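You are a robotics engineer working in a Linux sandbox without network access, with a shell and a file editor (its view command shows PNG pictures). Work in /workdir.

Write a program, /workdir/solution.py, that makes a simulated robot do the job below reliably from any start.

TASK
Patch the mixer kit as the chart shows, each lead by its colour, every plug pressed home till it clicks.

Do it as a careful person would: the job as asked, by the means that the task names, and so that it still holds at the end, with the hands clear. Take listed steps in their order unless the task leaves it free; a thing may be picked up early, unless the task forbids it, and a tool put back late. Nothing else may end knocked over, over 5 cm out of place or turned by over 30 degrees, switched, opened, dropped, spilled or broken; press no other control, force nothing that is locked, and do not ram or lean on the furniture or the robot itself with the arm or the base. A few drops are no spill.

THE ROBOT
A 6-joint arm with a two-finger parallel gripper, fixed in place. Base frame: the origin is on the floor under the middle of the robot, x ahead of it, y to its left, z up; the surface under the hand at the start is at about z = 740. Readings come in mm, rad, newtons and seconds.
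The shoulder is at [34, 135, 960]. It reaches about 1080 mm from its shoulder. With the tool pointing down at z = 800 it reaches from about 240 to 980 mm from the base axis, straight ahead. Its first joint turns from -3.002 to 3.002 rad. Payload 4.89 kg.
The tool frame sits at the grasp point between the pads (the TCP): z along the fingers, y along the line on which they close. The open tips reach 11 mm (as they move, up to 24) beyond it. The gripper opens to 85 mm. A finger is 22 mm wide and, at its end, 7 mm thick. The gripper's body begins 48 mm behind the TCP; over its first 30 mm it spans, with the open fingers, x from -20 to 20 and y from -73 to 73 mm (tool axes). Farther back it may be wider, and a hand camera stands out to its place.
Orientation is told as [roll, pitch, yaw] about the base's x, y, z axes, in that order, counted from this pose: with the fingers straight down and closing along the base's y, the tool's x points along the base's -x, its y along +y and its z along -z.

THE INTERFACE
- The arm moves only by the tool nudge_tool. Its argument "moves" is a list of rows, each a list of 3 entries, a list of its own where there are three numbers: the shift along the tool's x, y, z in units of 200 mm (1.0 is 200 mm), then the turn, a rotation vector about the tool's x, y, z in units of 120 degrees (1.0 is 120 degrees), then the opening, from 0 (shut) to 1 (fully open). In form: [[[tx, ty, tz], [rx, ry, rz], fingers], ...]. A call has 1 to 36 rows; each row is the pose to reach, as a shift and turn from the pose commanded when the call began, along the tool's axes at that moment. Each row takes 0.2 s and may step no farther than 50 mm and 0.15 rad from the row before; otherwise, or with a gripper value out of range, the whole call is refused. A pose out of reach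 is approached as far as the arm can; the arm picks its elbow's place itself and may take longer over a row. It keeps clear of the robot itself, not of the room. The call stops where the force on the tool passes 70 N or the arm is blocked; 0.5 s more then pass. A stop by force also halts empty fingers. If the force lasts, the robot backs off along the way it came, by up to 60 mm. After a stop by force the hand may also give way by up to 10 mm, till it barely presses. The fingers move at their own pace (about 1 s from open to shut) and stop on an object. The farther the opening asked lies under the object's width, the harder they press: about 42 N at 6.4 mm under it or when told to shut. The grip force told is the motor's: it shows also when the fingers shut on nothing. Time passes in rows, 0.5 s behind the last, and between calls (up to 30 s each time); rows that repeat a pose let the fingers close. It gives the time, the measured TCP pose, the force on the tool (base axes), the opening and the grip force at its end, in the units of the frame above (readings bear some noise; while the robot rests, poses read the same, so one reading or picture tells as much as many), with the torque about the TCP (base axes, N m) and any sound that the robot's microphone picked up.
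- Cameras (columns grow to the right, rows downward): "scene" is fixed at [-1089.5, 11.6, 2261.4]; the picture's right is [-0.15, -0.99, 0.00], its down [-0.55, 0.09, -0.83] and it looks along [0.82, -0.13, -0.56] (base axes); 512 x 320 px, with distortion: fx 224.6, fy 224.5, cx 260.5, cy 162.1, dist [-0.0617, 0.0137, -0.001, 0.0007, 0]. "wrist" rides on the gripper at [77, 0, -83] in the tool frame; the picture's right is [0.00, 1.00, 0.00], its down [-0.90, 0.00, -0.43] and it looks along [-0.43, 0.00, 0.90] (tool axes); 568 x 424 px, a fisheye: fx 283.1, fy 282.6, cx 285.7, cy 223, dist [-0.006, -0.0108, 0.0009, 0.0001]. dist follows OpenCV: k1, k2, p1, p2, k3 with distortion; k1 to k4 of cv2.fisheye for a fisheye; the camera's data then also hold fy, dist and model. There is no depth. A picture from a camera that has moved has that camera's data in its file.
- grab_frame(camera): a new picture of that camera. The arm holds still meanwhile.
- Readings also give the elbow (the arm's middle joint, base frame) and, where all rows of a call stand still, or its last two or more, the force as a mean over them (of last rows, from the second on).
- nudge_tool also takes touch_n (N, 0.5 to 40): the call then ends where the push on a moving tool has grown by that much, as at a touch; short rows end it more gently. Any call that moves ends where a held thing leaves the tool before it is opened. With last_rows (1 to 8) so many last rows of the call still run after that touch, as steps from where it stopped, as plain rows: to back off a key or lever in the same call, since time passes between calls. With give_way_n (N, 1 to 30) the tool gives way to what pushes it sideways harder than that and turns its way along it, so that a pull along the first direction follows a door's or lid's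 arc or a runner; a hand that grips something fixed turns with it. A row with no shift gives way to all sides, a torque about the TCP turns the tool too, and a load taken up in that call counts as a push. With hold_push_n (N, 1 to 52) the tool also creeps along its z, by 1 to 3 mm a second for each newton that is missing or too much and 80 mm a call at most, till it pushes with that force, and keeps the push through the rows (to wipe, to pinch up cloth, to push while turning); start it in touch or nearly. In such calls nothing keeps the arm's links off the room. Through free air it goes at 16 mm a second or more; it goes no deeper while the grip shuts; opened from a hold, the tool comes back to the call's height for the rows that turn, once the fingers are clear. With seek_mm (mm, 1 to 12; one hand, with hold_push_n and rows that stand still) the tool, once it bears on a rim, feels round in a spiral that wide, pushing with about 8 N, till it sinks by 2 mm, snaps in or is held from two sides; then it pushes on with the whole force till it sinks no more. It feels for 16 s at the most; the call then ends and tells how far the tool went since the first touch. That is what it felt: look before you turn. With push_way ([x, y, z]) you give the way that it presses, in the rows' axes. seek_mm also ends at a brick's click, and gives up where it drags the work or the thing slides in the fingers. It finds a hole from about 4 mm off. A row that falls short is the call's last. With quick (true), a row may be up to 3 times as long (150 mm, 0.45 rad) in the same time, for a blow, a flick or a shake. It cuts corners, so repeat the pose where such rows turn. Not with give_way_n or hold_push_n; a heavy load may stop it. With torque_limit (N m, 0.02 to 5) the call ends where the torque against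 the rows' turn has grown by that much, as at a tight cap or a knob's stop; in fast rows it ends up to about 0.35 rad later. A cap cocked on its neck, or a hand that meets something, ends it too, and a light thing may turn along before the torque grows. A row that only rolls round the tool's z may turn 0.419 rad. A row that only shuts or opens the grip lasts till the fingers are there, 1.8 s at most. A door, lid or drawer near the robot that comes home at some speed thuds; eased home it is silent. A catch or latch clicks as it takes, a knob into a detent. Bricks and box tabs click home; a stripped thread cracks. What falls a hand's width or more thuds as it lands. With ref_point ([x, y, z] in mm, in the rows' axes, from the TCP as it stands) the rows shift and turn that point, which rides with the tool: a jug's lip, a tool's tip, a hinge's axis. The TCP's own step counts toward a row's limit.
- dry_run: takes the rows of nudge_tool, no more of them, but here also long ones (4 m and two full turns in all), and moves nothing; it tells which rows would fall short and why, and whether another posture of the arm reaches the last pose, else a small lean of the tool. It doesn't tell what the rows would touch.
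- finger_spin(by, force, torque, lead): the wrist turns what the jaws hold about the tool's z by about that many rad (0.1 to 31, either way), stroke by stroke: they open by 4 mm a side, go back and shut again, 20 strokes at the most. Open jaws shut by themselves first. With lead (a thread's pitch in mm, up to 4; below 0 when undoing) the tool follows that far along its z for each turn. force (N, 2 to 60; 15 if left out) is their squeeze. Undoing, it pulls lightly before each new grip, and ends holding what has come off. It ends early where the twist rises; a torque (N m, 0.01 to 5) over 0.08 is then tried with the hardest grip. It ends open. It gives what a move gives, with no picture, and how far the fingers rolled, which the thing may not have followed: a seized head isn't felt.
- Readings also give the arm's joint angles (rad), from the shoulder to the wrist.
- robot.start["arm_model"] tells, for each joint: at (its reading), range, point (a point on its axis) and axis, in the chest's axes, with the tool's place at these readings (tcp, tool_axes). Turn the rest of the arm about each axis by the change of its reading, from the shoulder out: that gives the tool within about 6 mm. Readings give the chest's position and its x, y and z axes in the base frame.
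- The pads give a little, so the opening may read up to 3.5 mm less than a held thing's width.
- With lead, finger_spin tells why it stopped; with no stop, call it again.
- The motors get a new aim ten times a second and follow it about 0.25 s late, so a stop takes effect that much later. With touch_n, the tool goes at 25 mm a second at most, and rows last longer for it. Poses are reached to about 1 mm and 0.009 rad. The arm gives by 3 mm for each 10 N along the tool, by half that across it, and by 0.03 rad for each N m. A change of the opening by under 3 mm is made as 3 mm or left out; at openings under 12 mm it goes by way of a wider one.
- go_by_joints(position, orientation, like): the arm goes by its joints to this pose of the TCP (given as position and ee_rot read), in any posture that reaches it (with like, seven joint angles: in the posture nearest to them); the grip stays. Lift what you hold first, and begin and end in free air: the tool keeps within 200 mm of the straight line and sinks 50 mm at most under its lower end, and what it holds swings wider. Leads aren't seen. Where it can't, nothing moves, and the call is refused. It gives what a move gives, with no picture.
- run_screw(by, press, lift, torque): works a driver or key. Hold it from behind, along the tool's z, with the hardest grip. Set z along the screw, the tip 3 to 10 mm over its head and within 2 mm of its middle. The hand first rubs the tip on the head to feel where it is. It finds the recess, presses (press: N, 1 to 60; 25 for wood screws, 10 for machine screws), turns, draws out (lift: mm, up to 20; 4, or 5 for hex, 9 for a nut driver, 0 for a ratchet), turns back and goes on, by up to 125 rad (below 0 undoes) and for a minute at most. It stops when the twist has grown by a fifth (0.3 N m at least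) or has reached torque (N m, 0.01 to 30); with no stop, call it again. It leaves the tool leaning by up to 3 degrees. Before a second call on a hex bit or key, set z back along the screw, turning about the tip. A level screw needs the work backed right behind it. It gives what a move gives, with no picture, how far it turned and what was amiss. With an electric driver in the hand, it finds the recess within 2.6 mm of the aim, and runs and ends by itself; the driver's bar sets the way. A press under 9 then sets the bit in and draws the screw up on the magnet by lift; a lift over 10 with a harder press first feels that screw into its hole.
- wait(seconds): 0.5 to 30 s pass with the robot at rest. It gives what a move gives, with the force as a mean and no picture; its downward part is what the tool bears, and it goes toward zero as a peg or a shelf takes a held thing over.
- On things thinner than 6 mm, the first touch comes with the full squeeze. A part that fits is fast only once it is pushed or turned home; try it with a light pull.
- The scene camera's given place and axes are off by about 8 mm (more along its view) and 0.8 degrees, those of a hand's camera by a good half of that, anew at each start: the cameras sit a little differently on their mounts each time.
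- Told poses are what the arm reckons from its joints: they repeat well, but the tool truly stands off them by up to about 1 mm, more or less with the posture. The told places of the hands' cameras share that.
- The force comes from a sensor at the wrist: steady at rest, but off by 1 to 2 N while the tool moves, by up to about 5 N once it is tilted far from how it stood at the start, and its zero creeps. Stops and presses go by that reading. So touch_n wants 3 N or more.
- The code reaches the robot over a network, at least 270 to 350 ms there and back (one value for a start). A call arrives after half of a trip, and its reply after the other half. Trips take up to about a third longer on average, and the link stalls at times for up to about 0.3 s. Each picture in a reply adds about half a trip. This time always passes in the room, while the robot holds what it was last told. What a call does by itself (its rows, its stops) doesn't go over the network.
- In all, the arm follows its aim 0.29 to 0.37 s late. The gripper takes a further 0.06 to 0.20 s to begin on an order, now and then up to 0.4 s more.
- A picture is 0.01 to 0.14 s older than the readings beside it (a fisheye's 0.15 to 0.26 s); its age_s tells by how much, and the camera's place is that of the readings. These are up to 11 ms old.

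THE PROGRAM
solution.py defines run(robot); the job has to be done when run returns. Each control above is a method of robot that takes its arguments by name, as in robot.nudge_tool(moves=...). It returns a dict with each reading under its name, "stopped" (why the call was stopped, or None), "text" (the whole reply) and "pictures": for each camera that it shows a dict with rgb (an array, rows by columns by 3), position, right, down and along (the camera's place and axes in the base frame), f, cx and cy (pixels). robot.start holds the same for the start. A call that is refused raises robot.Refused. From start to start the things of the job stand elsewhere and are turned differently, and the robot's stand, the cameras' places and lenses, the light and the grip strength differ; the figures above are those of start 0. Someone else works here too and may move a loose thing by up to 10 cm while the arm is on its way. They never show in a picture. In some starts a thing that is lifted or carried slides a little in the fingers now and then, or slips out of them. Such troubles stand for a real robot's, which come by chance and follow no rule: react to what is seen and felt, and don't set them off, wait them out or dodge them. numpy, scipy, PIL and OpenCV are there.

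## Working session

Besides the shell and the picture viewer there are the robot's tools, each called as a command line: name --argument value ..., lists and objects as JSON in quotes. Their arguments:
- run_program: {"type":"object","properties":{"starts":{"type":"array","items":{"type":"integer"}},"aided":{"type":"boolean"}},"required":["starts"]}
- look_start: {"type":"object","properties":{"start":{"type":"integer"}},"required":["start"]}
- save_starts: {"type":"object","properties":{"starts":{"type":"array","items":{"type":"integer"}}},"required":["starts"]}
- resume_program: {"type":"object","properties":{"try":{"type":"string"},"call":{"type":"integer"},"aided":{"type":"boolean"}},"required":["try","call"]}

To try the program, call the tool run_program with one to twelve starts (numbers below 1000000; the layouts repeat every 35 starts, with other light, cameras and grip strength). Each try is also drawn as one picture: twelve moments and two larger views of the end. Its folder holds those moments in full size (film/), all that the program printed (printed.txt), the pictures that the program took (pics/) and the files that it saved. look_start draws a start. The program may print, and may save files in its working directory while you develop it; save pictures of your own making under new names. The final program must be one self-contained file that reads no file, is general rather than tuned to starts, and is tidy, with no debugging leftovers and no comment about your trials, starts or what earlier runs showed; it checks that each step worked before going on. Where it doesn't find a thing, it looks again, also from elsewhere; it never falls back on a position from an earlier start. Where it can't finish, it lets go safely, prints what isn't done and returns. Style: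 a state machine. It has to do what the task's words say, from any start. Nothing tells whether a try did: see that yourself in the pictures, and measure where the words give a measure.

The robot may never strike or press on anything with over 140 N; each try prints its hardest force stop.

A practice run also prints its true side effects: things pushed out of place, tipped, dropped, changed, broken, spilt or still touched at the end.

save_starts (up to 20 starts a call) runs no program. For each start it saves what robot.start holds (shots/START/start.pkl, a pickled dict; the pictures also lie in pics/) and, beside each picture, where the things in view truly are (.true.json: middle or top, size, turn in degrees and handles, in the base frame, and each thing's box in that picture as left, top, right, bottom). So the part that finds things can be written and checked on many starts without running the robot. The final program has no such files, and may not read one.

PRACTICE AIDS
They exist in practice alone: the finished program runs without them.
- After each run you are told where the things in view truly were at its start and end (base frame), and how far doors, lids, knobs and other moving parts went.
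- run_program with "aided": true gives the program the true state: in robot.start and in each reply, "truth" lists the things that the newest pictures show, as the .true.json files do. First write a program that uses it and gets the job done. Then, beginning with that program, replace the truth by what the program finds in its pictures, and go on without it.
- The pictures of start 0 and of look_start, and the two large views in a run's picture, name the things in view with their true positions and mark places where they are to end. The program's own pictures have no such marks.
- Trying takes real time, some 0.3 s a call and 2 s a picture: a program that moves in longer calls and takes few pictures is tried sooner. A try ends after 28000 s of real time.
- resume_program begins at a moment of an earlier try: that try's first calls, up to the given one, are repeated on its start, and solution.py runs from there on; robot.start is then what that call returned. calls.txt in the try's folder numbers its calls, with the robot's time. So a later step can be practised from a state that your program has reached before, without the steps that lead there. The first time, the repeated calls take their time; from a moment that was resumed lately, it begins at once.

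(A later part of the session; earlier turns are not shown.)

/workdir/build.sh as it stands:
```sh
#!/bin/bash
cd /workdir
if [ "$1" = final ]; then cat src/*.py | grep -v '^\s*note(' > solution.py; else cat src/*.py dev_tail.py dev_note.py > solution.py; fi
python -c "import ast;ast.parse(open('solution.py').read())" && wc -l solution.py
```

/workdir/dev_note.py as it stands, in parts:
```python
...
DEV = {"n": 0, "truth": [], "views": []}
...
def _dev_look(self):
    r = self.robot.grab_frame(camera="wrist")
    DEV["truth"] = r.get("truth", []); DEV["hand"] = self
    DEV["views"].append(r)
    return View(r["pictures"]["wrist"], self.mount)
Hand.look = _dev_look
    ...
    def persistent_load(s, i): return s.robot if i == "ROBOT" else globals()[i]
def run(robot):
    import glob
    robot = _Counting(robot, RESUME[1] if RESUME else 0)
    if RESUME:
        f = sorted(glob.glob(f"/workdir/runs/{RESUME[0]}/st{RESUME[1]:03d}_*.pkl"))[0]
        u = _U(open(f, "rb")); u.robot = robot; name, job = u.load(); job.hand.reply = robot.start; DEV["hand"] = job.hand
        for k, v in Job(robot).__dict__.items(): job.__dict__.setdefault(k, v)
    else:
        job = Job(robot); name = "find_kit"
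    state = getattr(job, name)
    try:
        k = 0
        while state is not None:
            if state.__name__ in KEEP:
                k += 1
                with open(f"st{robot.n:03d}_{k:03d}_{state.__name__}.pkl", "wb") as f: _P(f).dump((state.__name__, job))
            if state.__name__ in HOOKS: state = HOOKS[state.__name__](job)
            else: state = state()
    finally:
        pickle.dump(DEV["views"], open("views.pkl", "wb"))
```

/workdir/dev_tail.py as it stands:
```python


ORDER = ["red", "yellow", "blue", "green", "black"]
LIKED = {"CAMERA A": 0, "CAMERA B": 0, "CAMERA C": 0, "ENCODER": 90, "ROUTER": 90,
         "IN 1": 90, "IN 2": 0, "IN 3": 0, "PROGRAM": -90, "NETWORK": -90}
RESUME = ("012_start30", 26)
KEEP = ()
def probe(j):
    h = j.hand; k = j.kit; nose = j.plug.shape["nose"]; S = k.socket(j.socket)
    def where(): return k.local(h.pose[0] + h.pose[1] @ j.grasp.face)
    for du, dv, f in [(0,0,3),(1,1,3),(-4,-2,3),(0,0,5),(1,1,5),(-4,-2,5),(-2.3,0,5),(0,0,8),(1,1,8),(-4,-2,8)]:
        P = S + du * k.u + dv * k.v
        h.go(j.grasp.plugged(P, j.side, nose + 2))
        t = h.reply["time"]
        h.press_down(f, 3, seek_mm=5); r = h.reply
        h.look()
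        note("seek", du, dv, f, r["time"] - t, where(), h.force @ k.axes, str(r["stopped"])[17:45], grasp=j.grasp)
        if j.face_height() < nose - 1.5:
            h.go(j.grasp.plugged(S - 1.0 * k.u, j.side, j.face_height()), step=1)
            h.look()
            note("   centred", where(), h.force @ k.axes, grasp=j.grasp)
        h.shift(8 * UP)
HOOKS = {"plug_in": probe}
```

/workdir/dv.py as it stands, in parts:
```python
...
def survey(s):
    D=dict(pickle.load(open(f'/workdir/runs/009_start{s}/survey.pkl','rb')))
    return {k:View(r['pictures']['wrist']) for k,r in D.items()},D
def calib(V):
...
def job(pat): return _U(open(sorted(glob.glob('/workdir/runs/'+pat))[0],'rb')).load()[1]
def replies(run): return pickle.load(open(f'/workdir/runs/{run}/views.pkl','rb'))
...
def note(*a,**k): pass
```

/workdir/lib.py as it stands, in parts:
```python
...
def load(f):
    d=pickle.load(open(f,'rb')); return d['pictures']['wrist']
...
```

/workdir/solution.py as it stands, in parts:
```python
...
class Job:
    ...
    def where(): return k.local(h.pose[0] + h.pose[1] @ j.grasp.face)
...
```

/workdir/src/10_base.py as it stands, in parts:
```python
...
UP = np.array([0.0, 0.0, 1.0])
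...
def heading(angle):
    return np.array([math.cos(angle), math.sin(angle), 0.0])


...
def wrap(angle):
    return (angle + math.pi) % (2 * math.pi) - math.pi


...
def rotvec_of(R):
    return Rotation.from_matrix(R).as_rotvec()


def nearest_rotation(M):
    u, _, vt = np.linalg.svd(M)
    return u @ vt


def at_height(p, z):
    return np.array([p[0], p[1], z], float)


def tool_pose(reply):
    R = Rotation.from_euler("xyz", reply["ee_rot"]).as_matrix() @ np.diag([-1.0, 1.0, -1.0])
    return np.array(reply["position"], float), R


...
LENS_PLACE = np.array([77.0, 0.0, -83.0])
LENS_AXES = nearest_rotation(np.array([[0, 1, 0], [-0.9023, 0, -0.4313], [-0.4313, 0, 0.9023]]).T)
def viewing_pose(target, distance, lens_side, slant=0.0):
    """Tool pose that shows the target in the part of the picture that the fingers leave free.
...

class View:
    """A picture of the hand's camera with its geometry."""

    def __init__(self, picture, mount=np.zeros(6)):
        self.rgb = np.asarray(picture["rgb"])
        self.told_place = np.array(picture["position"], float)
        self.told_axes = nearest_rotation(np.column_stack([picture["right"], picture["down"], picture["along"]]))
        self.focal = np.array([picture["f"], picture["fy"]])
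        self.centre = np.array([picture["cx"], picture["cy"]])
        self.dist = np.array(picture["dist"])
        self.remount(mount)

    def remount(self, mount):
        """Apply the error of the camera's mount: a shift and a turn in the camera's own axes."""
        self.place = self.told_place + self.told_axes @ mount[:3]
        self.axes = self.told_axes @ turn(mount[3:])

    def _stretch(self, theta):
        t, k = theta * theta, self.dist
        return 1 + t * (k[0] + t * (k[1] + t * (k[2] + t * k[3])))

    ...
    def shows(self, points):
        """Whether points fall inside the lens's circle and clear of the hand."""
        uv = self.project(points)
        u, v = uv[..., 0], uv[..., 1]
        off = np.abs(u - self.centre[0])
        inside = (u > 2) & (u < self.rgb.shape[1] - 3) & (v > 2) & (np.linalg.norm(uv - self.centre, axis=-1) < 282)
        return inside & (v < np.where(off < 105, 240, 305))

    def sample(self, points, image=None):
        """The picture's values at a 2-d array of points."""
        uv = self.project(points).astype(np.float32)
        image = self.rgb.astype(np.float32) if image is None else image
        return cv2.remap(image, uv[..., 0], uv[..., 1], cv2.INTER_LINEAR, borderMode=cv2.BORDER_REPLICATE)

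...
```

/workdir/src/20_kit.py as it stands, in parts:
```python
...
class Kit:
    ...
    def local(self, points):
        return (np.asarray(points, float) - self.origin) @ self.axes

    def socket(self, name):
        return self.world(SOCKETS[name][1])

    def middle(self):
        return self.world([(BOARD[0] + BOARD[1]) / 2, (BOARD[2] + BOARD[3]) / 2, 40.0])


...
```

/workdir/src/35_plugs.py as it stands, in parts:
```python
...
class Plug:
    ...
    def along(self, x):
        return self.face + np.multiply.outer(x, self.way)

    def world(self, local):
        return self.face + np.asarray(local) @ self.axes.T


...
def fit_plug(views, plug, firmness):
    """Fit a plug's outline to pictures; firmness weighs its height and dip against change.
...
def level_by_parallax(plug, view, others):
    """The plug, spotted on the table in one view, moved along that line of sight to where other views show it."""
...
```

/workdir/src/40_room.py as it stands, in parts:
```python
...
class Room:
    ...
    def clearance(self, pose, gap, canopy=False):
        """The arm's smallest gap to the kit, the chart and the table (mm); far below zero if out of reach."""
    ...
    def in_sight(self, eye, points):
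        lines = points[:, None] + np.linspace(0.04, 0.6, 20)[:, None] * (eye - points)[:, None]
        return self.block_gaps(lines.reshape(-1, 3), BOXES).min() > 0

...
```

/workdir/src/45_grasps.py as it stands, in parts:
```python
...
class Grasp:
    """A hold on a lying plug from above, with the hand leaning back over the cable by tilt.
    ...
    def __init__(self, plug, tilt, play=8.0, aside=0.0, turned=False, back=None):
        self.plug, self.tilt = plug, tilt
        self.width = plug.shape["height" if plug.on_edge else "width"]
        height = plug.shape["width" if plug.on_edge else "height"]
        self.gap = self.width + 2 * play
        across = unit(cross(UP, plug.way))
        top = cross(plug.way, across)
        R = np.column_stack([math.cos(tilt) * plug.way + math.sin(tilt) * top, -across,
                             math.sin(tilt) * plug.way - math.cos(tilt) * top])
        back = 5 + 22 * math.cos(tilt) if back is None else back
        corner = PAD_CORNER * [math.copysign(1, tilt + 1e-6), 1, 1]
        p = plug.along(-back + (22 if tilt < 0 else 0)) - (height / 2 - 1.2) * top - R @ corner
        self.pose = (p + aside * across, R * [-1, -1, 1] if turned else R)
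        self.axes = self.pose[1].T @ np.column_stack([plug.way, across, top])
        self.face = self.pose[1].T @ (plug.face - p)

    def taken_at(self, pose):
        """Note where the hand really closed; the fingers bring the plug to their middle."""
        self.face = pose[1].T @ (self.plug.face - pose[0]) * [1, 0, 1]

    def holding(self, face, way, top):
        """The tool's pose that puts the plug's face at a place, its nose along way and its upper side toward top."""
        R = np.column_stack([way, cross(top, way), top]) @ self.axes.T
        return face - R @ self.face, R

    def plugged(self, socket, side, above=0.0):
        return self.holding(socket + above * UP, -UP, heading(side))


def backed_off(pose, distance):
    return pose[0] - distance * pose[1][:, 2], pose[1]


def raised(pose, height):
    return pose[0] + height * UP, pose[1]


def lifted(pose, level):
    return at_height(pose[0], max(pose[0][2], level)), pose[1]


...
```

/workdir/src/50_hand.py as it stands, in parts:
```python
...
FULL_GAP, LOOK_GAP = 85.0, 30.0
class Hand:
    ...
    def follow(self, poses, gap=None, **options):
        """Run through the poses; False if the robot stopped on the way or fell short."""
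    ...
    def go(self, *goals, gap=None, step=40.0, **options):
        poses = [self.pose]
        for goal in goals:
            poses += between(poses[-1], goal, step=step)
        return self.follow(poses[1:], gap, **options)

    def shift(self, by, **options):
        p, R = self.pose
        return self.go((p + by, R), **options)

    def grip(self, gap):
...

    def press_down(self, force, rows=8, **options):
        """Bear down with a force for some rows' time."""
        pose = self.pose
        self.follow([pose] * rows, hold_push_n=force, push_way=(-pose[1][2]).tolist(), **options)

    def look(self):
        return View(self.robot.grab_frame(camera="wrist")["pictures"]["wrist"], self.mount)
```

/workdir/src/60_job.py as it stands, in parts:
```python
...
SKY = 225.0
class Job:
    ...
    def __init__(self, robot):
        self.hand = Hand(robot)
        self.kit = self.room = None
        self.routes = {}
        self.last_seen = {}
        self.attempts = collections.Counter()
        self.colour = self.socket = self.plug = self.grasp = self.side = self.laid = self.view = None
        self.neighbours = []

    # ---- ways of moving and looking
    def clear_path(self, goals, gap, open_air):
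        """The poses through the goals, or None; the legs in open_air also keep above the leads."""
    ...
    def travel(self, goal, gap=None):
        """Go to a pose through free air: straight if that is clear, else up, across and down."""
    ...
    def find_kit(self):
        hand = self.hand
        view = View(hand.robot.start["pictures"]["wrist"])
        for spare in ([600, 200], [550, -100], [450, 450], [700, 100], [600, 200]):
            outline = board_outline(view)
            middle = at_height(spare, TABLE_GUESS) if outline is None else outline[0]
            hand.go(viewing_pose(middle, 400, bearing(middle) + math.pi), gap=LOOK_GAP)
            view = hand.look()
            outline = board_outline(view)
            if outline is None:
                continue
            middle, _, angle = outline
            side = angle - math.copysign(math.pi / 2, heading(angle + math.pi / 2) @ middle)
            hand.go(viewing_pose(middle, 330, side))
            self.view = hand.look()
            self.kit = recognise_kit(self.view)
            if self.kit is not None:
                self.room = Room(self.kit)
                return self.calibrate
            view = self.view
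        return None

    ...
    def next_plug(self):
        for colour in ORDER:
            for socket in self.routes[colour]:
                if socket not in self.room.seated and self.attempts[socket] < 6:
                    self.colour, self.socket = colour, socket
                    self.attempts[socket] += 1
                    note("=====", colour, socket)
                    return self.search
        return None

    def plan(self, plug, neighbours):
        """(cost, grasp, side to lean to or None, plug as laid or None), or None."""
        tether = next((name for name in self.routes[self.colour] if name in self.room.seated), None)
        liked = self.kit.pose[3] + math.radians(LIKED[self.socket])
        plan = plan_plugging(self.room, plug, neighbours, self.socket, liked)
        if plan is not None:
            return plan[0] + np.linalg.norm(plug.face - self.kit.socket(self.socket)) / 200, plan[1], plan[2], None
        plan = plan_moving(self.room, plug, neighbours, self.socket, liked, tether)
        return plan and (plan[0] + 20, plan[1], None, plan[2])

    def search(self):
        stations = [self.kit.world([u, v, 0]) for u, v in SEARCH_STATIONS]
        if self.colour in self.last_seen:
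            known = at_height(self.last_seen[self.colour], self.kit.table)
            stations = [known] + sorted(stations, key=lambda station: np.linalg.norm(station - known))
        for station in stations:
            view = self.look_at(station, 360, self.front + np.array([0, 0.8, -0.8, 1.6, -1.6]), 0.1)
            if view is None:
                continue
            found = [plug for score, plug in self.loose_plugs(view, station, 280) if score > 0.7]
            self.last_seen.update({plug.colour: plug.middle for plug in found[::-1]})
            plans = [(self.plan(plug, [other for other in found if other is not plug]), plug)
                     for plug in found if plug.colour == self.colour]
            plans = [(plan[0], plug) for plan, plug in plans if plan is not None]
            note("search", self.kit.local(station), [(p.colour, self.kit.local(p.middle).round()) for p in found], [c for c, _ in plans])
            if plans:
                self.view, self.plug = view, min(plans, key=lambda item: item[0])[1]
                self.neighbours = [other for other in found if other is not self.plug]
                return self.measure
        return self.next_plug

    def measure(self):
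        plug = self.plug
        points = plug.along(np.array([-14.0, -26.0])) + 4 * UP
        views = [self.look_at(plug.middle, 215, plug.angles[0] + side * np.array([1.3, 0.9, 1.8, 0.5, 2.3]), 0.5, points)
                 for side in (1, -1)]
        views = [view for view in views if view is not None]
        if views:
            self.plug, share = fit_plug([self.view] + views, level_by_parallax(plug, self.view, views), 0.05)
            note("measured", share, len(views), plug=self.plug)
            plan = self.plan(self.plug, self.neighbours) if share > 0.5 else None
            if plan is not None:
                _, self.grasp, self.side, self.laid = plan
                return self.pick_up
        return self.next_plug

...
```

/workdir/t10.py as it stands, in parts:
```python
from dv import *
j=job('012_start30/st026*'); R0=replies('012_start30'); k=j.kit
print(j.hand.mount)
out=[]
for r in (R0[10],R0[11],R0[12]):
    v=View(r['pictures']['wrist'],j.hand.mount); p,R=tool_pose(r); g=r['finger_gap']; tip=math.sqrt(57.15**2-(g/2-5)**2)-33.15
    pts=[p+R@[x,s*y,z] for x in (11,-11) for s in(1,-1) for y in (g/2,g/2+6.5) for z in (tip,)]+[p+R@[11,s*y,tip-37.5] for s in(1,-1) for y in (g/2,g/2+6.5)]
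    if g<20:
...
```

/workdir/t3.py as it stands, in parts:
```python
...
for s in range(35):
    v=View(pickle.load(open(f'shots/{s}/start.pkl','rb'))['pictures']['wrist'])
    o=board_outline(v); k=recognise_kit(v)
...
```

View /workdir/v/a.png

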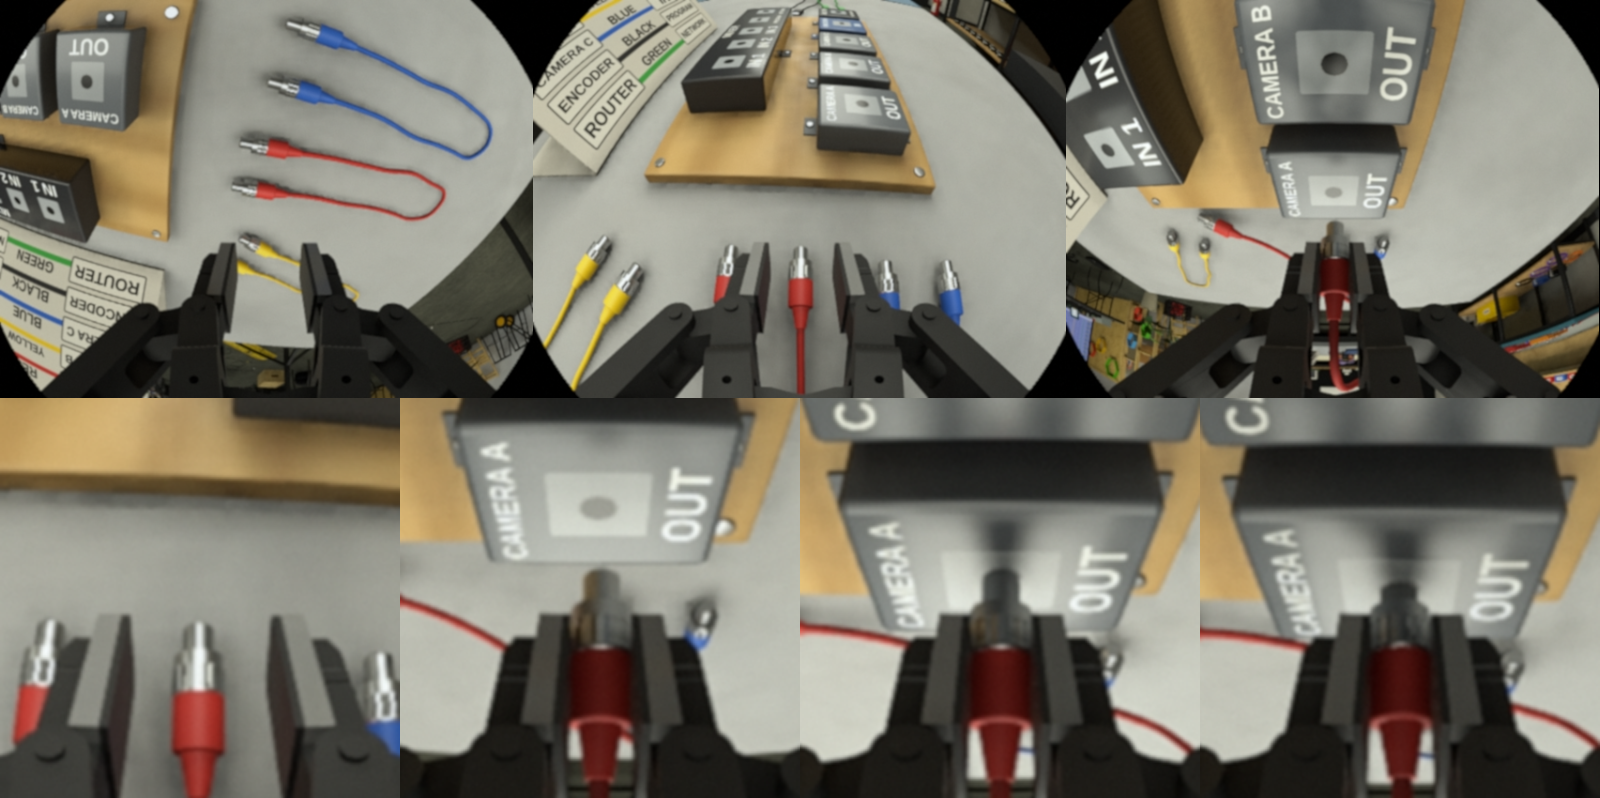

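```bash
cd /workdir && cat > t9.py <<'E'
from dv import *
for s in (0,1,2,3,30,31):
    d=pickle.load(open(f'shots/{s}/start.pkl','rb')); p,R=tool_pose(d); v=View(d['pictures']['wrist'])
    print(s,R.T@(v.told_place-p),np.degrees(rotvec_of(LENS_AXES.T@R.T@v.told_axes)),v.focal,v.centre)
print(replies('012_start30')[0].keys())
E
python t9.py
python - <<'E'
s=open('t10.py').read()
s=s.replace("p,R=tool_pose(r); g=r['finger_gap'];","R=v.told_axes@LENS_AXES.T; p=v.told_place-R@LENS_PLACE; g=30.5 if r is R0[10] else 14.4;")
open('t10.py','w').write(s)
E
python t10.py
```

```text
0 [ 78.1    0.22 -82.3 ] [-0.   -0.13  0.03] [283.1 282.6] [285.7 223. ]
1 [ 77.2   1.6 -82.1] [-0.05  0.06  0.01] [283.1 282.6] [285.7 223. ]
2 [ 77.9   0.8 -82.5] [ 0.14 -0.02 -0.07] [283.1 282.6] [285.7 223. ]
3 [ 76.     1.05 -81.9 ] [0.03 0.1  0.07] [283.1 282.6] [285.7 223. ]
30 [ 77.5   -1.08 -82.1 ] [ 0.01 -0.   -0.01] [283.1 282.6] [285.7 223. ]
31 [ 77.8  -1.  -82.3] [ 0.01 -0.   -0.05] [283.1 282.6] [285.7 223. ]
dict_keys(['stopped', 'text', 'taken', 'truth', 'pictures'])
[-0.82  0.03  3.6  -0.    0.   -0.  ]
CAMERA A 0.9 [0.06 0.31 0.  ]
CAMERA B 0.87 [-0.23  0.26  0.  ]
CAMERA B 0.86 [-0.12  0.13  0.  ]
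```

View /workdir/v/a.png

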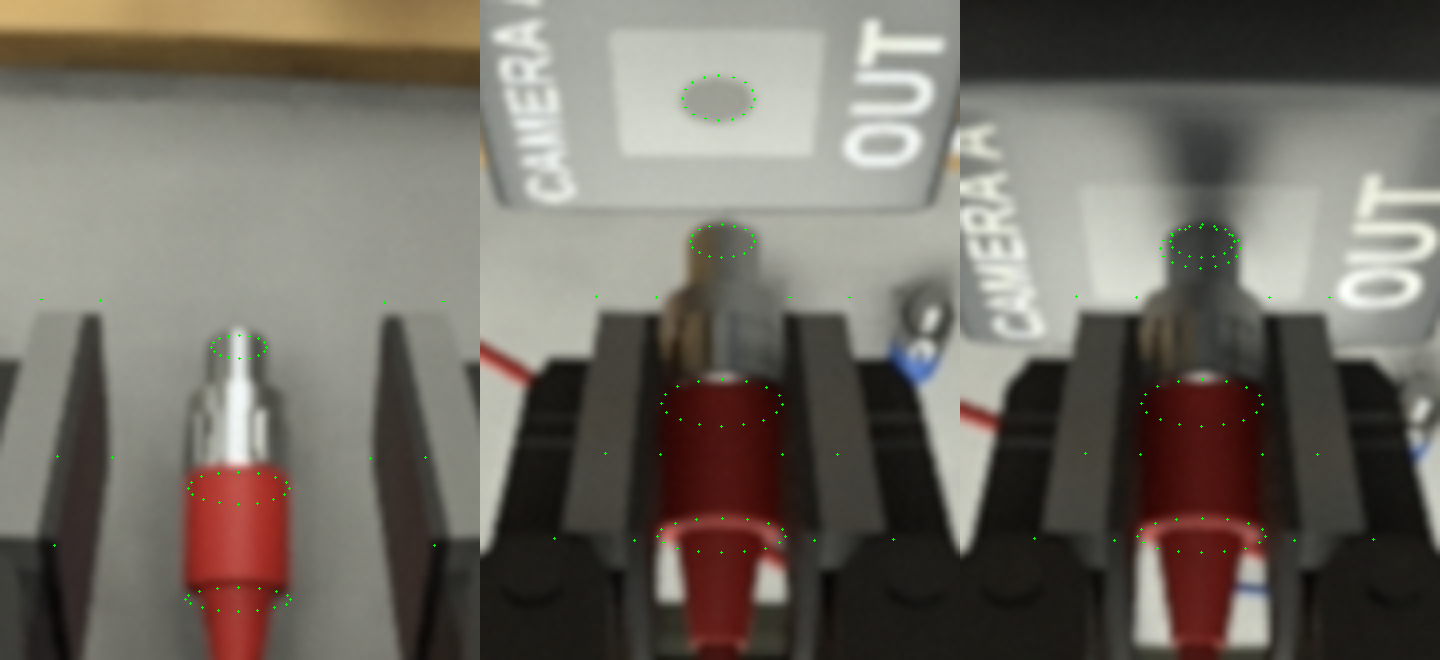

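```bash
cd /workdir && cat > t9.py <<'E'
from dv import *
j=job('012_start30/st026*'); R0=replies('012_start30')
d=pickle.load(open(f'shots/30/start.pkl','rb'))
for rep,pic in ((d,d['pictures']['wrist']),(j.hand.reply,R0[11]['pictures']['wrist']),(job('012_start30/st014*').hand.reply,R0[6]['pictures']['wrist'])):
    p,R=tool_pose(rep); v=View(pic); e=R.T@(v.told_place-p)
    print(e, 'base', R@(e-LENS_PLACE), rep['position'], rep['ee_rot'], pic['position'], pic['along'])
print(j.grasp.face,j.plug.face,j.plug.angles)
print([t for t in R0[11]['truth'] if t['name']=='red plug'])
E
python t9.py
```

```text
[ 77.5   -1.08 -82.1 ] base [-0.5  -1.08 -0.9 ] [491.9, -235.4, 1020.3] [-0.001, 0.0, 0.0] [ 414.4 -236.4 1102.4] [ 0.43 -0.   -0.9 ]
[ 78.34   0.46 -82.82] base [-0.46 -1.07 -0.83] [544.6, 88.0, 845.8] [-0.001, -0.525, 1.573] [544.3 -21.3 878.2] [ 0.    0.82 -0.57]
[ 78.22  -1.29 -82.41] base [-0.8  -1.29 -1.1 ] [760.4, -55.3, 1085.2] [0.0, -0.49, 0.001] [ 652.6  -56.7 1121.1] [ 0.81  0.   -0.59]
[ 1.85 -0.   35.29] [587.6  228.81 745.96] [ 4.77  0.02 -0.  ]
[{'name': 'red plug', 'centre': [544.0, 103.0, 829.0], 'size': [14.0, 14.0, 50.0], 'yaw': 177.0, 'tilt': 2, 'foot_top_z': [804.0, 855.0]}, {'name': 'red plug', 'centre': [659.0, 197.0, 751.0], 'size': [14.0, 14.0, 50.0], 'yaw': -94.0, 'tilt': 74, 'foot_top_z': [734.0, 768.0]}]
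```

```bash
cd /workdir
python - <<'E'
s=open('dev_tail.py').read()
s=s[:s.index('RESUME')]+'''RESUME = ("012_start30", 24)
KEEP = ()
def probe(j):
    h = j.hand; k = j.kit; nose = j.plug.shape["nose"]; S = k.socket(j.socket)
    def st(tag):
        r = h.robot.grab_frame(camera="scene")
        T = [(k.local(t["centre"]).round(), t["yaw"] + 180, t["tilt"]) for t in r["truth"] if t["name"] == "red plug"]
        L = [k.local(t["corners"]).round().astype(int).tolist() for t in r["truth"] if t["name"] == "red lead"]
        note(tag, T, L)
    def at(u, v, z): return j.grasp.plugged(k.world([u, v, z]), j.side)
    h.shift(60 * UP); st("60")
    for z in (150, 250, 350, 450):
        h.go(at(-130, 40, z)); st(f"z{z}")
    h.robot.wait(seconds=2); st("wait")
    h.go(at(130, -110, 450)); st("front")
    h.robot.wait(seconds=2); st("wait")
    for z in (350, 300, 250, 200):
        h.go(at(130, -110, z)); st(f"z{z}")
    h.go(at(80, 0, 80)); st("socket")
HOOKS = {"carry": probe}
'''
open('dev_tail.py','w').write(s)
E
./build.sh
```

```text
1272 solution.py
```

resume_program --try "runs/012_start30" --call 24 --aided true

```text
start 30: the program ran to its end; ended at 84 s after 26 calls; force stops 0; side effects: wj red lead a is still touched; picture: runs/016_start30/film.png
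truly, at the start (base frame, mm): red lead middle [603.0, 361.0, 743.0]; red plug middle [587.0, 244.0, 747.0], turned -177.0 degrees; red plug middle [631.0, 246.0, 747.0], turned -177.0 degrees; yellow lead middle [774.0, 363.0, 743.0]; yellow plug middle [707.0, 265.0, 747.0], turned 157.0 degrees; yellow plug middle [748.0, 247.0, 747.0], turned 156.0 degrees; blue lead middle [513.0, 368.0, 743.0]; blue plug middle [491.0, 251.0, 747.0], turned 180.0 degrees; blue plug middle [535.0, 251.0, 747.0], turned 180.0 degrees; black lead middle [614.0, -473.0, 744.0]; black plug middle [626.0, -356.0, 746.0], turned -13.0 degrees; black plug middle [661.0, -365.0, 746.0], turned -16.0 degrees; green lead middle [553.0, -518.0, 744.0]; green plug middle [524.0, -396.0, 746.0], turned 7.0 degrees; green plug middle [563.0, -406.0, 747.0], turned 10.0 degrees
truly, at the end (base frame, mm): red lead middle [555.0, 76.0, 816.0]; red plug middle [544.0, 23.0, 834.0], turned 176.0 degrees; red plug middle [462.0, -15.0, 755.0], turned -173.0 degrees; yellow lead middle [774.0, 363.0, 743.0]; yellow plug middle [707.0, 265.0, 747.0], turned 157.0 degrees; yellow plug middle [748.0, 247.0, 747.0], turned 156.0 degrees; blue lead middle [513.0, 368.0, 743.0]; black lead middle [614.0, -473.0, 744.0]; patch chart middle [889.0, -56.0, 873.0], turned -91.0 degrees
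53s #0 60 [[[-140.   41.   68.] 2.00 90] [[-142.   88.    8.] 3.00 90]] [[[-165 86 8] [-329 60 4] [-325 25 12] [-163 40 68]]]
57s #0 z150 [[[-129.   39.  165.] 356.00 2] [[-130.   99.   22.] 63.00 43]] [[[-265 113 163] [-266 105 185] [-130 40 189] [-146 101 38]]]
59s #0 z250 [[[-129.   39.  266.] 356.00 2] [[-122.   98.   25.] 67.00 23]] [[[-223 111 192] [-228 107 219] [-129 39 289] [-131 100 47]]]
61s #0 z350 [[[-129.   40.  365.] 357.00 2] [[-138.   85.   65.] 90.00 7]] [[[-195 78 256] [-198 77 279] [-130 40 388] [-140 86 88]]]
63s #0 z450 [[[-129.   39.  465.] 357.00 2] [[-184.   55.  161.] 99.00 5]] [[[-211 57 358] [-211 57 358] [-129 39 489] [-129 39 489]]]
63s #0 wait [[[-129.   39.  465.] 357.00 2] [[-184.   55.  159.] 100.00 5]] [[[-210 55 356] [-210 55 356] [-129 39 488] [-129 39 488]]]
70s #0 front [[[ 130. -110.  465.] 357.00 2] [[115. -63. 157.] 94.00 4]] [[[113 -63 180] [66 -80 373] [67 -80 378] [130 -111 488]]]
70s #0 wait [[[ 130. -110.  465.] 357.00 2] [[134. -72. 158.] 92.00 8]] [[[131 -72 181] [71 -82 371] [71 -82 376] [130 -110 488]]]
75s #0 z350 [[[ 131. -111.  365.] 356.00 2] [[ 134. -108.   59.] 95.00 12]] [[[69 -95 276] [68 -95 271] [130 -111 388] [130 -105 81]]]
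77s #0 z300 [[[ 130. -110.  315.] 357.00 2] [[125. -89.  26.] 84.00 14]] [[[48 -78 223] [48 -78 233] [130 -110 338] [120 -86 49]]]
79s #0 z250 [[[ 130. -111.  267.] 357.00 2] [[119. -86.  25.] 85.00 29]] [[[13 -65 187] [13 -67 210] [130 -111 290] [130 -111 290]]]
81s #0 z200 [[[ 130. -110.  216.] 356.00 2] [[114. -84.  21.] 79.00 46]] [[[-8 -50 164] [-10 -52 174] [130 -110 239] [130 -110 239]]]
83s #0 socket [[[81. -1. 95.] 356.00 2] [[119. -83.  16.] 7.00 64]] [[[-34 52 60] [-38 51 69] [104 -68 26] [104 -68 26]]]
```

```bash
cd /workdir
python - <<'E'
import re
s=open('src/10_base.py').read()
a=s.index('class View:'); b=s.index('    def remount')
s=s[:a]+'''class View:
    """A picture of the hand's camera with its geometry, from the tool's pose and the fingers' gap."""

    def __init__(self, picture, pose, gap, mount=np.zeros(6)):
        self.rgb = np.asarray(picture["rgb"])
        self.pose, self.gap = pose, gap
        self.told_place, self.told_axes = pose[0] + pose[1] @ LENS_PLACE, pose[1] @ LENS_AXES
        self.focal = np.array([picture["f"], picture["fy"]])
        self.centre = np.array([picture["cx"], picture["cy"]])
        self.dist = np.array(picture["dist"])
        self.remount(mount)

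'''+s[b:]
a=s.index('        return inside & (v <'); b=s.index('    def sample')
s=s[:a]+'''        point, lens = [(q - self.pose[0]) @ self.pose[1] for q in (np.asarray(points), self.place)]
        share = np.clip((lens[0] + 14) / np.maximum(lens[0] - point[..., 0], 1.0), 0, 1)
        between_pads = (np.abs(lens[1] + share * (point[..., 1] - lens[1])) < self.gap / 2 - 1) & (v < 385)
        return inside & (between_pads | (v < np.where(off < 105, 240, 305)))

'''+s[b:]
open('src/10_base.py','w').write(s)

s=open('src/50_hand.py').read()
s=s.replace('''        return View(self.robot.grab_frame(camera="wrist")["pictures"]["wrist"], self.mount)
''','''        return View(self.robot.grab_frame(camera="wrist")["pictures"]["wrist"], self.pose, self.width, self.mount)
''')
s=s.replace('''    def press_down(self, force, rows=8, **options):
        """Bear down with a force for some rows' time."""
        pose = self.pose
        self.follow([pose] * rows, hold_push_n=force, push_way=(-pose[1][2]).tolist(), **options)
''','''    def press_down(self, force, shifts=np.zeros((8, 3)), **options):
        """Bear down with a force while the hand goes through some level shifts."""
        p, R = self.pose
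        self.follow([(p + shift, R) for shift in shifts], hold_push_n=force, push_way=(-R[2]).tolist(), **options)
''')
open('src/50_hand.py','w').write(s)

s=open('dev_note.py').read()
s=s.replace('''    DEV["views"].append(r)
    return View(r["pictures"]["wrist"], self.mount)''','''    r["hand"] = self.reply; r["mount"] = self.mount; r["call"] = self.robot.n
    DEV["views"].append(r)
    return View(r["pictures"]["wrist"], self.pose, self.width, self.mount)''')
open('dev_note.py','w').write(s)

s=open('dv.py').read()
s=s.replace("return {k:View(r['pictures']['wrist']) for k,r in D.items()},D","return {k:view_of(r) for k,r in D.items()},D")
s+='''
def view_of(r):
    pic=r['pictures']['wrist']
    if 'hand' in r: return View(pic,tool_pose(r['hand']),r['hand']['finger_gap'],r['mount'])
    if 'ee_rot' in r: return View(pic,tool_pose(r),r['finger_gap'])
    R=nearest_rotation(np.column_stack([pic['right'],pic['down'],pic['along']]))@LENS_AXES.T
    return View(pic,(np.array(pic['position'])-R@LENS_PLACE,R),30.)
'''
open('dv.py','w').write(s)

s=open('src/60_job.py').read()
s=s.replace('''view = View(hand.robot.start["pictures"]["wrist"])''','''view = View(hand.robot.start["pictures"]["wrist"], hand.pose, hand.width)''')
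a=s.index('    def measure(self):'); b=s.index('def run(robot)')
s=s[:a]+'''    def side_view(self, plug, side):
        """A close picture of a lying plug from its left (1) or right (-1), or None."""
        across, points = heading(plug.angles[0] + side * math.pi / 2), plug.along(np.array([4.0, -14.0, -42.0])) + 4 * UP
        lens_sides = plug.angles[0] + np.array([0, 0.6, 1.3, 2.0, 2.6, -0.5]) * side
        for (aside, height), lens_side in itertools.product(((105, 205), (115, 260), (55, 230), (60, 300)), lens_sides):
            slant = max(0.0, math.atan2(aside * across @ heading(lens_side), height))
            pose = viewing_pose(plug.middle, 0.0, lens_side, slant)
            pose = (pose[0] + aside * across + height * UP, pose[1])
            sight = View(self.picture, pose, 0.0, self.hand.mount)
            if (sight.shows(points).all() and self.room.in_sight(sight.place, points)
                    and self.room.clearance(pose, LOOK_GAP, bool(self.room.seated)) > 0 and self.travel(pose, LOOK_GAP)):
                return self.hand.look()
        return None

    def measure(self):
        self.close_views = [view for view in (self.side_view(self.plug, side) for side in (1, -1)) if view is not None]
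        if self.close_views:
            plug = level_by_parallax(self.plug, self.view, self.close_views)
            self.plug, share = fit_plug([self.view] + self.close_views, plug, 0.05)
            note("measured", share, len(self.close_views), plug=self.plug)
            plan = self.plan(self.plug, self.neighbours) if share > 0.5 else None
            if plan is not None:
                _, self.grasp, self.side, self.laid = plan
                return self.pick_up
        return self.next_plug

    def pick_up(self):
        hand = self.hand
        note("grasp", math.degrees(self.grasp.tilt), self.grasp.gap, self.side and math.degrees(wrap(self.side - self.kit.pose[3])))
        if not self.travel(raised(self.grasp.pose, 25), self.grasp.gap):
            note("travel failed")
            return self.next_plug
        view = hand.look()
        plug, share = fit_plug([view], self.plug, 2.0)
        note("pregrasp", share, plug.face - self.plug.face)
        if share < 0.3 or np.linalg.norm(plug.middle - self.plug.middle) > 4:
            return self.next_plug
        self.plug = settled(fit_plug(self.close_views + [view], self.plug, 0.05)[0], self.kit.table)
        grasp = self.grasp = self.grasp.onto(self.plug)
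        if not hand.go(raised(grasp.pose, 8), grasp.pose, step=8, touch_n=4):
            note("touched", hand.pose[0] - grasp.pose[0])
            hand.shift(1.0 * UP)
        hand.grip(0)
        grasp.taken_at(hand.pose)
        note("gripped", hand.width, hand.reply["grasp_force"], plug=self.plug)
        if abs(hand.width - grasp.width) > 2.5:
            hand.grip(grasp.gap)
            hand.shift(60 * UP)
            return self.next_plug
        return self.lay_down if self.side is None else self.carry

    @property
    def tether(self):
        """The socket that holds the other end of the lead in hand, if any."""
        return next((name for name in self.routes[self.colour] if name in self.room.seated), None)

    def land_free_end(self, holding, spot):
        """Lift the lead till it hangs, and lower it so that its free plug comes to lie on a spot.

        holding(face) is the hand's pose for a place of the held plug."""
        start, table = self.hand.pose, self.kit.table
        here = start[0] + start[1] @ self.grasp.face
        for height, drawn_in in itertools.product((480, 430, 380), (0.0, 0.2, 0.4, 0.7)):
            top = at_height(here + drawn_in * (spot - here), table + height)
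            goals = [raised(start, 50), holding(top)] + [holding(at_height(spot, table + z)) for z in (height, 190)]
            poses = self.clear_path(goals, round(self.hand.width), [])
            if poses is not None:
                note("hang", height, drawn_in)
                return self.hand.follow(poses)
        note("no hang path")
        return True

    def lay_down(self):
        hand, laid = self.hand, self.laid
        pose = self.grasp.holding(laid.face, laid.way, UP)
        if self.tether is None:
            self.land_free_end(lambda face: self.grasp.holding(face, laid.way, UP), laid.face - 70 * self.kit.v)
        if self.travel(raised(pose, 15)):
            hand.go(raised(pose, -2), step=6, touch_n=4)
        self.last_seen[self.colour] = laid.middle
        hand.grip(self.grasp.gap)
        hand.shift(60 * UP)
        note("laid", self.kit.local(laid.middle), snap=self)
        return self.next_plug

    def carry(self):
        place = self.kit.socket(self.socket)
        if self.tether is None:
            way = LAND[self.colour] * self.kit.u
            spot = at_height(place + 25 * way - 165 * self.kit.v, self.kit.table)
            self.land_free_end(lambda face: self.grasp.holding(face, -UP, way), spot)
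            self.last_seen[self.colour] = spot
        if not self.travel(self.grasp.plugged(place, self.side, self.plug.shape["nose"] + 25)):
            note("carry failed", self.hand.reply["text"])
            self.hand.grip(self.grasp.gap)
            return self.next_plug
        self.hand.look()
        note("hover", self.hand.width, grasp=self.grasp)
        return self.plug_in

    def face_offset(self):
        """Where the held plug's face is, from the socket's mouth."""
        p, R = self.hand.pose
        return p + R @ self.grasp.face - self.kit.socket(self.socket)

    def plug_in(self):
        hand, nose, lean = self.hand, self.plug.shape["nose"], heading(self.side)
        place = self.kit.socket(self.socket)
        hand.go(self.grasp.plugged(place, self.side, nose + 3), step=12, touch_n=5)
        hand.go(self.grasp.plugged(place, self.side, 2), step=1.5, touch_n=6)
        note("direct", self.face_offset() @ self.kit.axes)
        if self.face_offset()[2] > nose - 2:
            hand.press_down(7, np.zeros((3, 3)), seek_mm=5)
            note("seek", self.face_offset() @ self.kit.axes, str(hand.reply["stopped"])[17:50])
        if self.face_offset()[2] < nose - 1.5:
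            back = -(self.face_offset() @ lean) * lean
            sway = np.outer([0, 1, 1, 0, -1, -1, 0, 0], lean)
            for force, shifts in ((14, np.outer(np.minimum(np.arange(1, 9) / 3, 1), 0.7 * back)), (20, 0 * sway), (26, 0 * sway), (26, 2 * sway), (32, 3.5 * sway), (38, 0 * sway), (44, 0 * sway)):
                if hand.clicked or self.face_offset()[2] < -3:
                    break
                hand.press_down(force, shifts)
                note(" push", force, self.face_offset() @ self.kit.axes, hand.force @ self.kit.axes, hand.reply.get("heard"))
        clicked = hand.clicked
        if clicked:
            self.room.seated[self.socket] = self.colour
        hand.grip(self.grasp.width + 14)
        hand.go(backed_off(hand.pose, 50))
        hand.go(lifted(hand.pose, self.kit.table + SKY))
        note("released", clicked, snap=self)
        return self.next_plug if clicked else None


'''+s[b:]
s=s.replace('''        tether = next((name for name in self.routes[self.colour] if name in self.room.seated), None)
        liked''','''        liked''').replace("self.socket, liked, tether)","self.socket, liked, self.tether)")
s=s.replace("        self.neighbours = []\n","        self.neighbours, self.close_views = [], []\n        self.picture = robot.start.get(\"pictures\", {}).get(\"wrist\")\n")
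s=s.replace("self.attempts[socket] < 6:","self.attempts[socket] < 4:").replace('''                    return self.search
        return None''','''                    return self.search
                if socket not in self.room.seated:
                    return None
        return None''')
open('src/60_job.py','w').write(s)

s=open('src/45_grasps.py').read()
s=s.replace("        self.plug, self.tilt = plug, tilt\n","        self.plug, self.tilt, self.manner = plug, tilt, (play, aside, turned, back)\n")
s=s.replace('''    def taken_at(''','''    def onto(self, plug):
        """The same grasp for a better measure of the plug."""
        return Grasp(plug, self.tilt, *self.manner)

    def taken_at(''')
open('src/45_grasps.py','w').write(s)
open('src/35_plugs.py','a').write('''

def settled(plug, table):
    """A plug that was measured as all but flat on the table is flat on it."""
    level = table + plug.shape["width" if plug.on_edge else "height"] / 2
    if abs(plug.middle[2] - level) > 1.2 or abs(plug.angles[1]) > 0.045:
        return plug
    return Plug(plug.colour, at_height(plug.face, level), plug.angles * [1, 0, 1])
''')
E
cat > dev_tail.py <<'E'


ORDER = ["red", "yellow", "blue", "green", "black"]
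LAND = {"red": 1, "yellow": 1, "blue": 1, "green": -1, "black": -1}
LIKED = {"CAMERA A": 0, "CAMERA B": 0, "CAMERA C": 0, "ENCODER": -90, "ROUTER": -90,
         "IN 1": 90, "IN 2": 0, "IN 3": 0, "PROGRAM": -90, "NETWORK": -90}
RESUME = None
KEEP = ("next_plug", "carry", "plug_in", "lay_down")
HOOKS = {}
E
sed -i 's/\[(p.colour, self.kit.local(p.middle).round()) for p in found\]/[self.kit.local(p.middle)[:2].round() for p in found if p.colour == self.colour]/' src/60_job.py
./build.sh
```

```text
1310 solution.py
```

run_program --starts '[30,0]' --aided true

```text
start 30: the program ran to its end; ended at 238 s after 99 calls; force stops 0; side effects: none; picture: runs/017_start30/film.png
truly, at the start (base frame, mm): red lead middle [603.0, 361.0, 743.0]; red plug middle [587.0, 244.0, 747.0], turned -177.0 degrees; red plug middle [631.0, 246.0, 747.0], turned -177.0 degrees; yellow lead middle [774.0, 363.0, 743.0]; yellow plug middle [707.0, 265.0, 747.0], turned 157.0 degrees; yellow plug middle [748.0, 247.0, 747.0], turned 156.0 degrees; blue lead middle [513.0, 368.0, 743.0]; blue plug middle [491.0, 251.0, 747.0], turned 180.0 degrees; blue plug middle [535.0, 251.0, 747.0], turned 180.0 degrees; black lead middle [614.0, -473.0, 744.0]; black plug middle [626.0, -356.0, 746.0], turned -13.0 degrees; black plug middle [661.0, -365.0, 746.0], turned -16.0 degrees; green lead middle [553.0, -518.0, 744.0]; green plug middle [524.0, -396.0, 746.0], turned 7.0 degrees; green plug middle [563.0, -406.0, 747.0], turned 10.0 degrees
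truly, at the end (base frame, mm): red lead middle [603.0, 66.0, 909.0]; red plug middle [545.0, 105.0, 795.0], turned -175.0 degrees; red plug middle [667.0, -2.0, 807.0], turned -134.0 degrees; yellow lead middle [517.0, 100.0, 800.0]; yellow plug middle [545.0, 26.0, 795.0], turned 180.0 degrees; yellow plug middle [413.0, 41.0, 752.0], turned 100.0 degrees; blue lead middle [513.0, 368.0, 743.0]
rr [-0.1  0.9  0.4] true yaw -87.0 tilt 90
35s #10 grasp 60.00 30.00 0.00
38s #11 pregrasp 0.86 [-0.3  0.2  0. ]
42s #11 gripped 14.40 39.10 ang [273.  -0.   0.] z 747.6 | err [-0.2  0.8  0.6] true yaw -87.0 tilt 90
42s #11 no hang path
47s #12 hover 14.40 | inhand err(way,across,top) [ 0.2 -0.7  0.3] tilt 4
52s #12 direct [ 0.1 -0.2  9.4]
62s #12 seek [-0.8  0.7  5.1]  it sank and bears again, or is h
64s #12  push 14 [-0.6  0.9  4.8] [-4.7 -2.  12.9] None
67s #12  push 20 [-0.7  0.7  3.9] [-4.5 -3.  18.3] None
69s #12  push 26 [-0.4  0.6 -0.4] [-5.5 -4.5 22.5] snap
78s #13 released True
78s #13 ===== red IN 2
82s #14 search [-130. -110.    0.] [[-117.   78.]] [1.51]
94s #16 measured 0.96 2 ang [358.2  -0.2  -0. ] z 747.5 | err [0.5 0.1 0.5] true yaw -2.0 tilt 90
94s #16 grasp 55.00 30.00 0.00
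99s #17 pregrasp 0.91 [-0.2  0.3  0.1]
104s #17 gripped 13.90 38.50 ang [358.5  -0.   -0. ] z 747.6 | err [0.3 0.4 0.6] true yaw -2.0 tilt 90
110s #18 hover 13.90 | inhand err(way,across,top) [ 0.9 -0.  -0.1] tilt 4
114s #18 direct [-0.5 -0.2  5.4]
117s #18  push 14 [-0.1 -0.2  0. ] [-5.3  0.5 10.6] snap
126s #19 released True
126s #19 ===== yellow CAMERA B
129s #20 search [-159.4  160.9    0. ] [[-158.  163.] [-141.  203.]] [1.38 1.79]
136s #22 measured 0.94 2 ang [606.9  -1.3  -0. ] z 747.0 | err [-1.2  1.2 -0. ] true yaw 247.0 tilt 90
136s #22 grasp 60.00 30.00 0.00
139s #23 pregrasp 0.91 [-0.5  0.3  0. ]
143s #23 gripped 14.40 38.90 ang [606.2  -0.   -0. ] z 747.6 | err [-1.3  0.8  0.6] true yaw 247.0 tilt 90
143s #23 no hang path
150s #24 hover 14.40 | inhand err(way,across,top) [ 1.1 -0.2 -1. ] tilt 1
155s #24 direct [ 0.3 -0.1  6.1]
157s #24  push 14 [ 0.2 -0.   0.5] [-0.3 -0.9 10.8] snap
166s #25 released True
166s #25 ===== yellow IN 3
169s #26 search [-130. -110.    0.] [] []
174s #27 search [160. 110.   0.] [[ 36. -26.] [-118.   91.] [-49.  11.] [-60.  41.]] [2.15]
196s #29 measured 0.13 2 ang [400.7  -4.3  -0. ] z 740.7 | err [ 16.4 215.1 -17.6] true yaw -44.0 tilt 58
196s #29 ===== yellow IN 3
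201s #30 search [ 35.6 -26.1   0. ] [[ 62. 227.] [61. 99.] [ 47. 171.] [ 41. 193.]] [20.00 22.32]
219s #32 measured 0.92 2 ang [358.7  32.8   0. ] z 757.2 | err [ 0.2 -0.7  1. ] true yaw -71.0 tilt 57
219s #32 grasp 30.00 30.00 None
223s #33 pregrasp 0.96 [ 0.4  0.4 -0.1]
227s #33 gripped 13.90 38.70 ang [359.6  32.3   0.1] z 757.4 | err [ 0.3 -0.4  1.3] true yaw -71.0 tilt 57
238s #33 laid [  66. -130.    7.]
238s #33 ===== yellow IN 3
238s #33 ===== yellow IN 3

start 0: the program ran to its end; ended at 396 s after 162 calls; force stops 0; side effects: none; picture: runs/017_start0/film.png
truly, at the start (base frame, mm): red lead middle [237.0, 703.0, 745.0]; red plug middle [338.0, 632.0, 747.0], turned -116.0 degrees; red plug middle [356.0, 697.0, 747.0], turned -105.0 degrees; yellow lead middle [329.0, 778.0, 743.0]; yellow plug middle [420.0, 702.0, 747.0], turned -119.0 degrees; yellow plug middle [442.0, 740.0, 747.0], turned -119.0 degrees; blue lead middle [226.0, 679.0, 746.0]; blue plug middle [244.0, 569.0, 748.0], turned 2.0 degrees; blue plug middle [288.0, 579.0, 747.0], turned 36.0 degrees; black lead middle [968.0, 210.0, 743.0]; black plug middle [863.0, 265.0, 746.0], turned 52.0 degrees; black plug middle [891.0, 299.0, 746.0], turned 52.0 degrees; green lead middle [869.0, 142.0, 743.0]; green plug middle [750.0, 162.0, 746.0], turned 70.0 degrees; green plug middle [765.0, 203.0, 746.0], turned 70.0 degrees
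truly, at the end (base frame, mm): red lead middle [487.0, 569.0, 820.0]; red plug middle [580.0, 506.0, 807.0], turned -179.0 degrees; yellow lead middle [409.0, 493.0, 815.0]; yellow plug middle [386.0, 386.0, 754.0], turned -177.0 degrees; blue plug middle [272.0, 462.0, 747.0], turned -53.0 degrees; blue plug middle [278.0, 446.0, 749.0], turned -8.0 degrees; green lead middle [869.0, 142.0, 743.0]; green plug middle [750.0, 162.0, 746.0], turned 70.0 degrees; green plug middle [765.0, 203.0, 746.0], turned 70.0 degrees; patch chart middle [715.0, 683.0, 873.0], turned -42.0 degrees
hand err(way,across,top) [-0.7  0.1 -0.6] tilt 2
183s #30 direct [-0.1  0.1  6.3]
186s #30  push 14 [-0.2  0.1  4.6] [-2.5 -5.6 13.7] None
188s #30  push 20 [0.2 0.2 0. ] [-2.9 -5.8 17.1] snap
196s #31 released True
196s #31 ===== yellow CAMERA B
200s #32 search [-143.3  150.7    0. ] [[-143.  151.] [-155.  193.]] [1.32 1.49]
209s #34 measured 0.93 2 ang [331.3   1.   -0. ] z 745.7 | err [-0.3 -0.3 -1.3] true yaw -29.0 tilt 90
209s #34 grasp 60.00 30.00 0.00
212s #35 pregrasp 0.93 [ 0.2 -0.9  0.1]
216s #35 gripped 14.30 42.50 ang [331.   0.  -0.] z 746.6 | err [ 0.1 -0.9 -0.4] true yaw -29.0 tilt 90
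216s #35 hang 480 0.20
226s #36 hover 14.30 | inhand err(way,across,top) [-0.3  0.6  0. ] tilt 1
230s #36 direct [-0.1  0.2  7.8]
232s #36  push 14 [0.1 0.5 4.8] [-3.5 -1.9 13. ] None
235s #36  push 20 [-0.2  0.3  0.8] [-4.5 -2.7 16.8] snap
244s #37 released True
244s #37 ===== yellow IN 3
246s #38 search [ 105. -165.    0.] [[ 38. -71.]] []
256s #39 search [ 160. -120.    0.] [[ 35. -72.] [-59.  61.]] []
268s #40 search [-130. -110.    0.] [[ 43. -74.] [146.  59.] [ 21. -24.] [67. 55.]] [20.10]
293s #42 measured 0.91 2 ang [619.1  30.4   0. ] z 755.0 | err [-0.2 -0.7 -0.8] true yaw -43.0 tilt 60
293s #42 grasp 60.00 30.00 0.00
301s #43 pregrasp 0.86 [-1.5 -5.1  0.1]
301s #43 ===== yellow IN 3
305s #44 search [ 43.1 -73.6   0. ] [[ 41. -79.] [49. 45.]] [20.10]
322s #46 measured 0.87 2 ang [618.7  30.7   0. ] z 753.9 | err [-0.1 -0.9 -1.8] true yaw -59.0 tilt 61
322s #46 grasp 60.00 30.00 0.00
330s #47 pregrasp 0.82 [-0.5 -0.6  0.1]
332s #47 touched [-0.6  0.6  8.2]
336s #47 gripped 8.10 41.70 ang [619.2  27.6  -0. ] z 754.2 | err [ 0.2 -0.4 -1.4] true yaw -59.0 tilt 61
338s #47 ===== yellow IN 3
341s #48 search [ 41.1 -78.8   0. ] [[ 49. -92.] [49. 44.]] [20.10]
356s #50 measured 0.99 2 ang [616.6  25.1  -0. ] z 753.4 | err [ 0.7  0.2 -0.9] true yaw -77.0 tilt 64
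356s #50 grasp 60.00 26.00 0.00
361s #51 pregrasp 0.92 [-0.9 -0.2  0.1]
363s #51 touched [ 0.2 -0.2 13.4]
366s #51 gripped 0.00 34.10 ang [616.7  21.   -0. ] z 753.9 | err [ 1.1 -0.6 -0.4] true yaw -79.0 tilt 64
368s #51 ===== yellow IN 3
372s #52 search [ 49.1 -92.    0. ] [[ 49. -93.]] [20.00]
383s #54 measured 0.97 2 ang [616.8  25.3  -0. ] z 753.5 | err [ 0.4 -0.5 -1. ] true yaw -78.0 tilt 65
383s #54 grasp 60.00 30.00 0.00
388s #55 pregrasp 0.93 [-0.8 -0.4  0.1]
390s #55 touched [0.2 0.6 8.9]
393s #55 gripped 0.00 31.70 ang [616.9  22.6  -0. ] z 753.9 | err [ 0.8 -1.1 -0.5] true yaw -79.0 tilt 65
```

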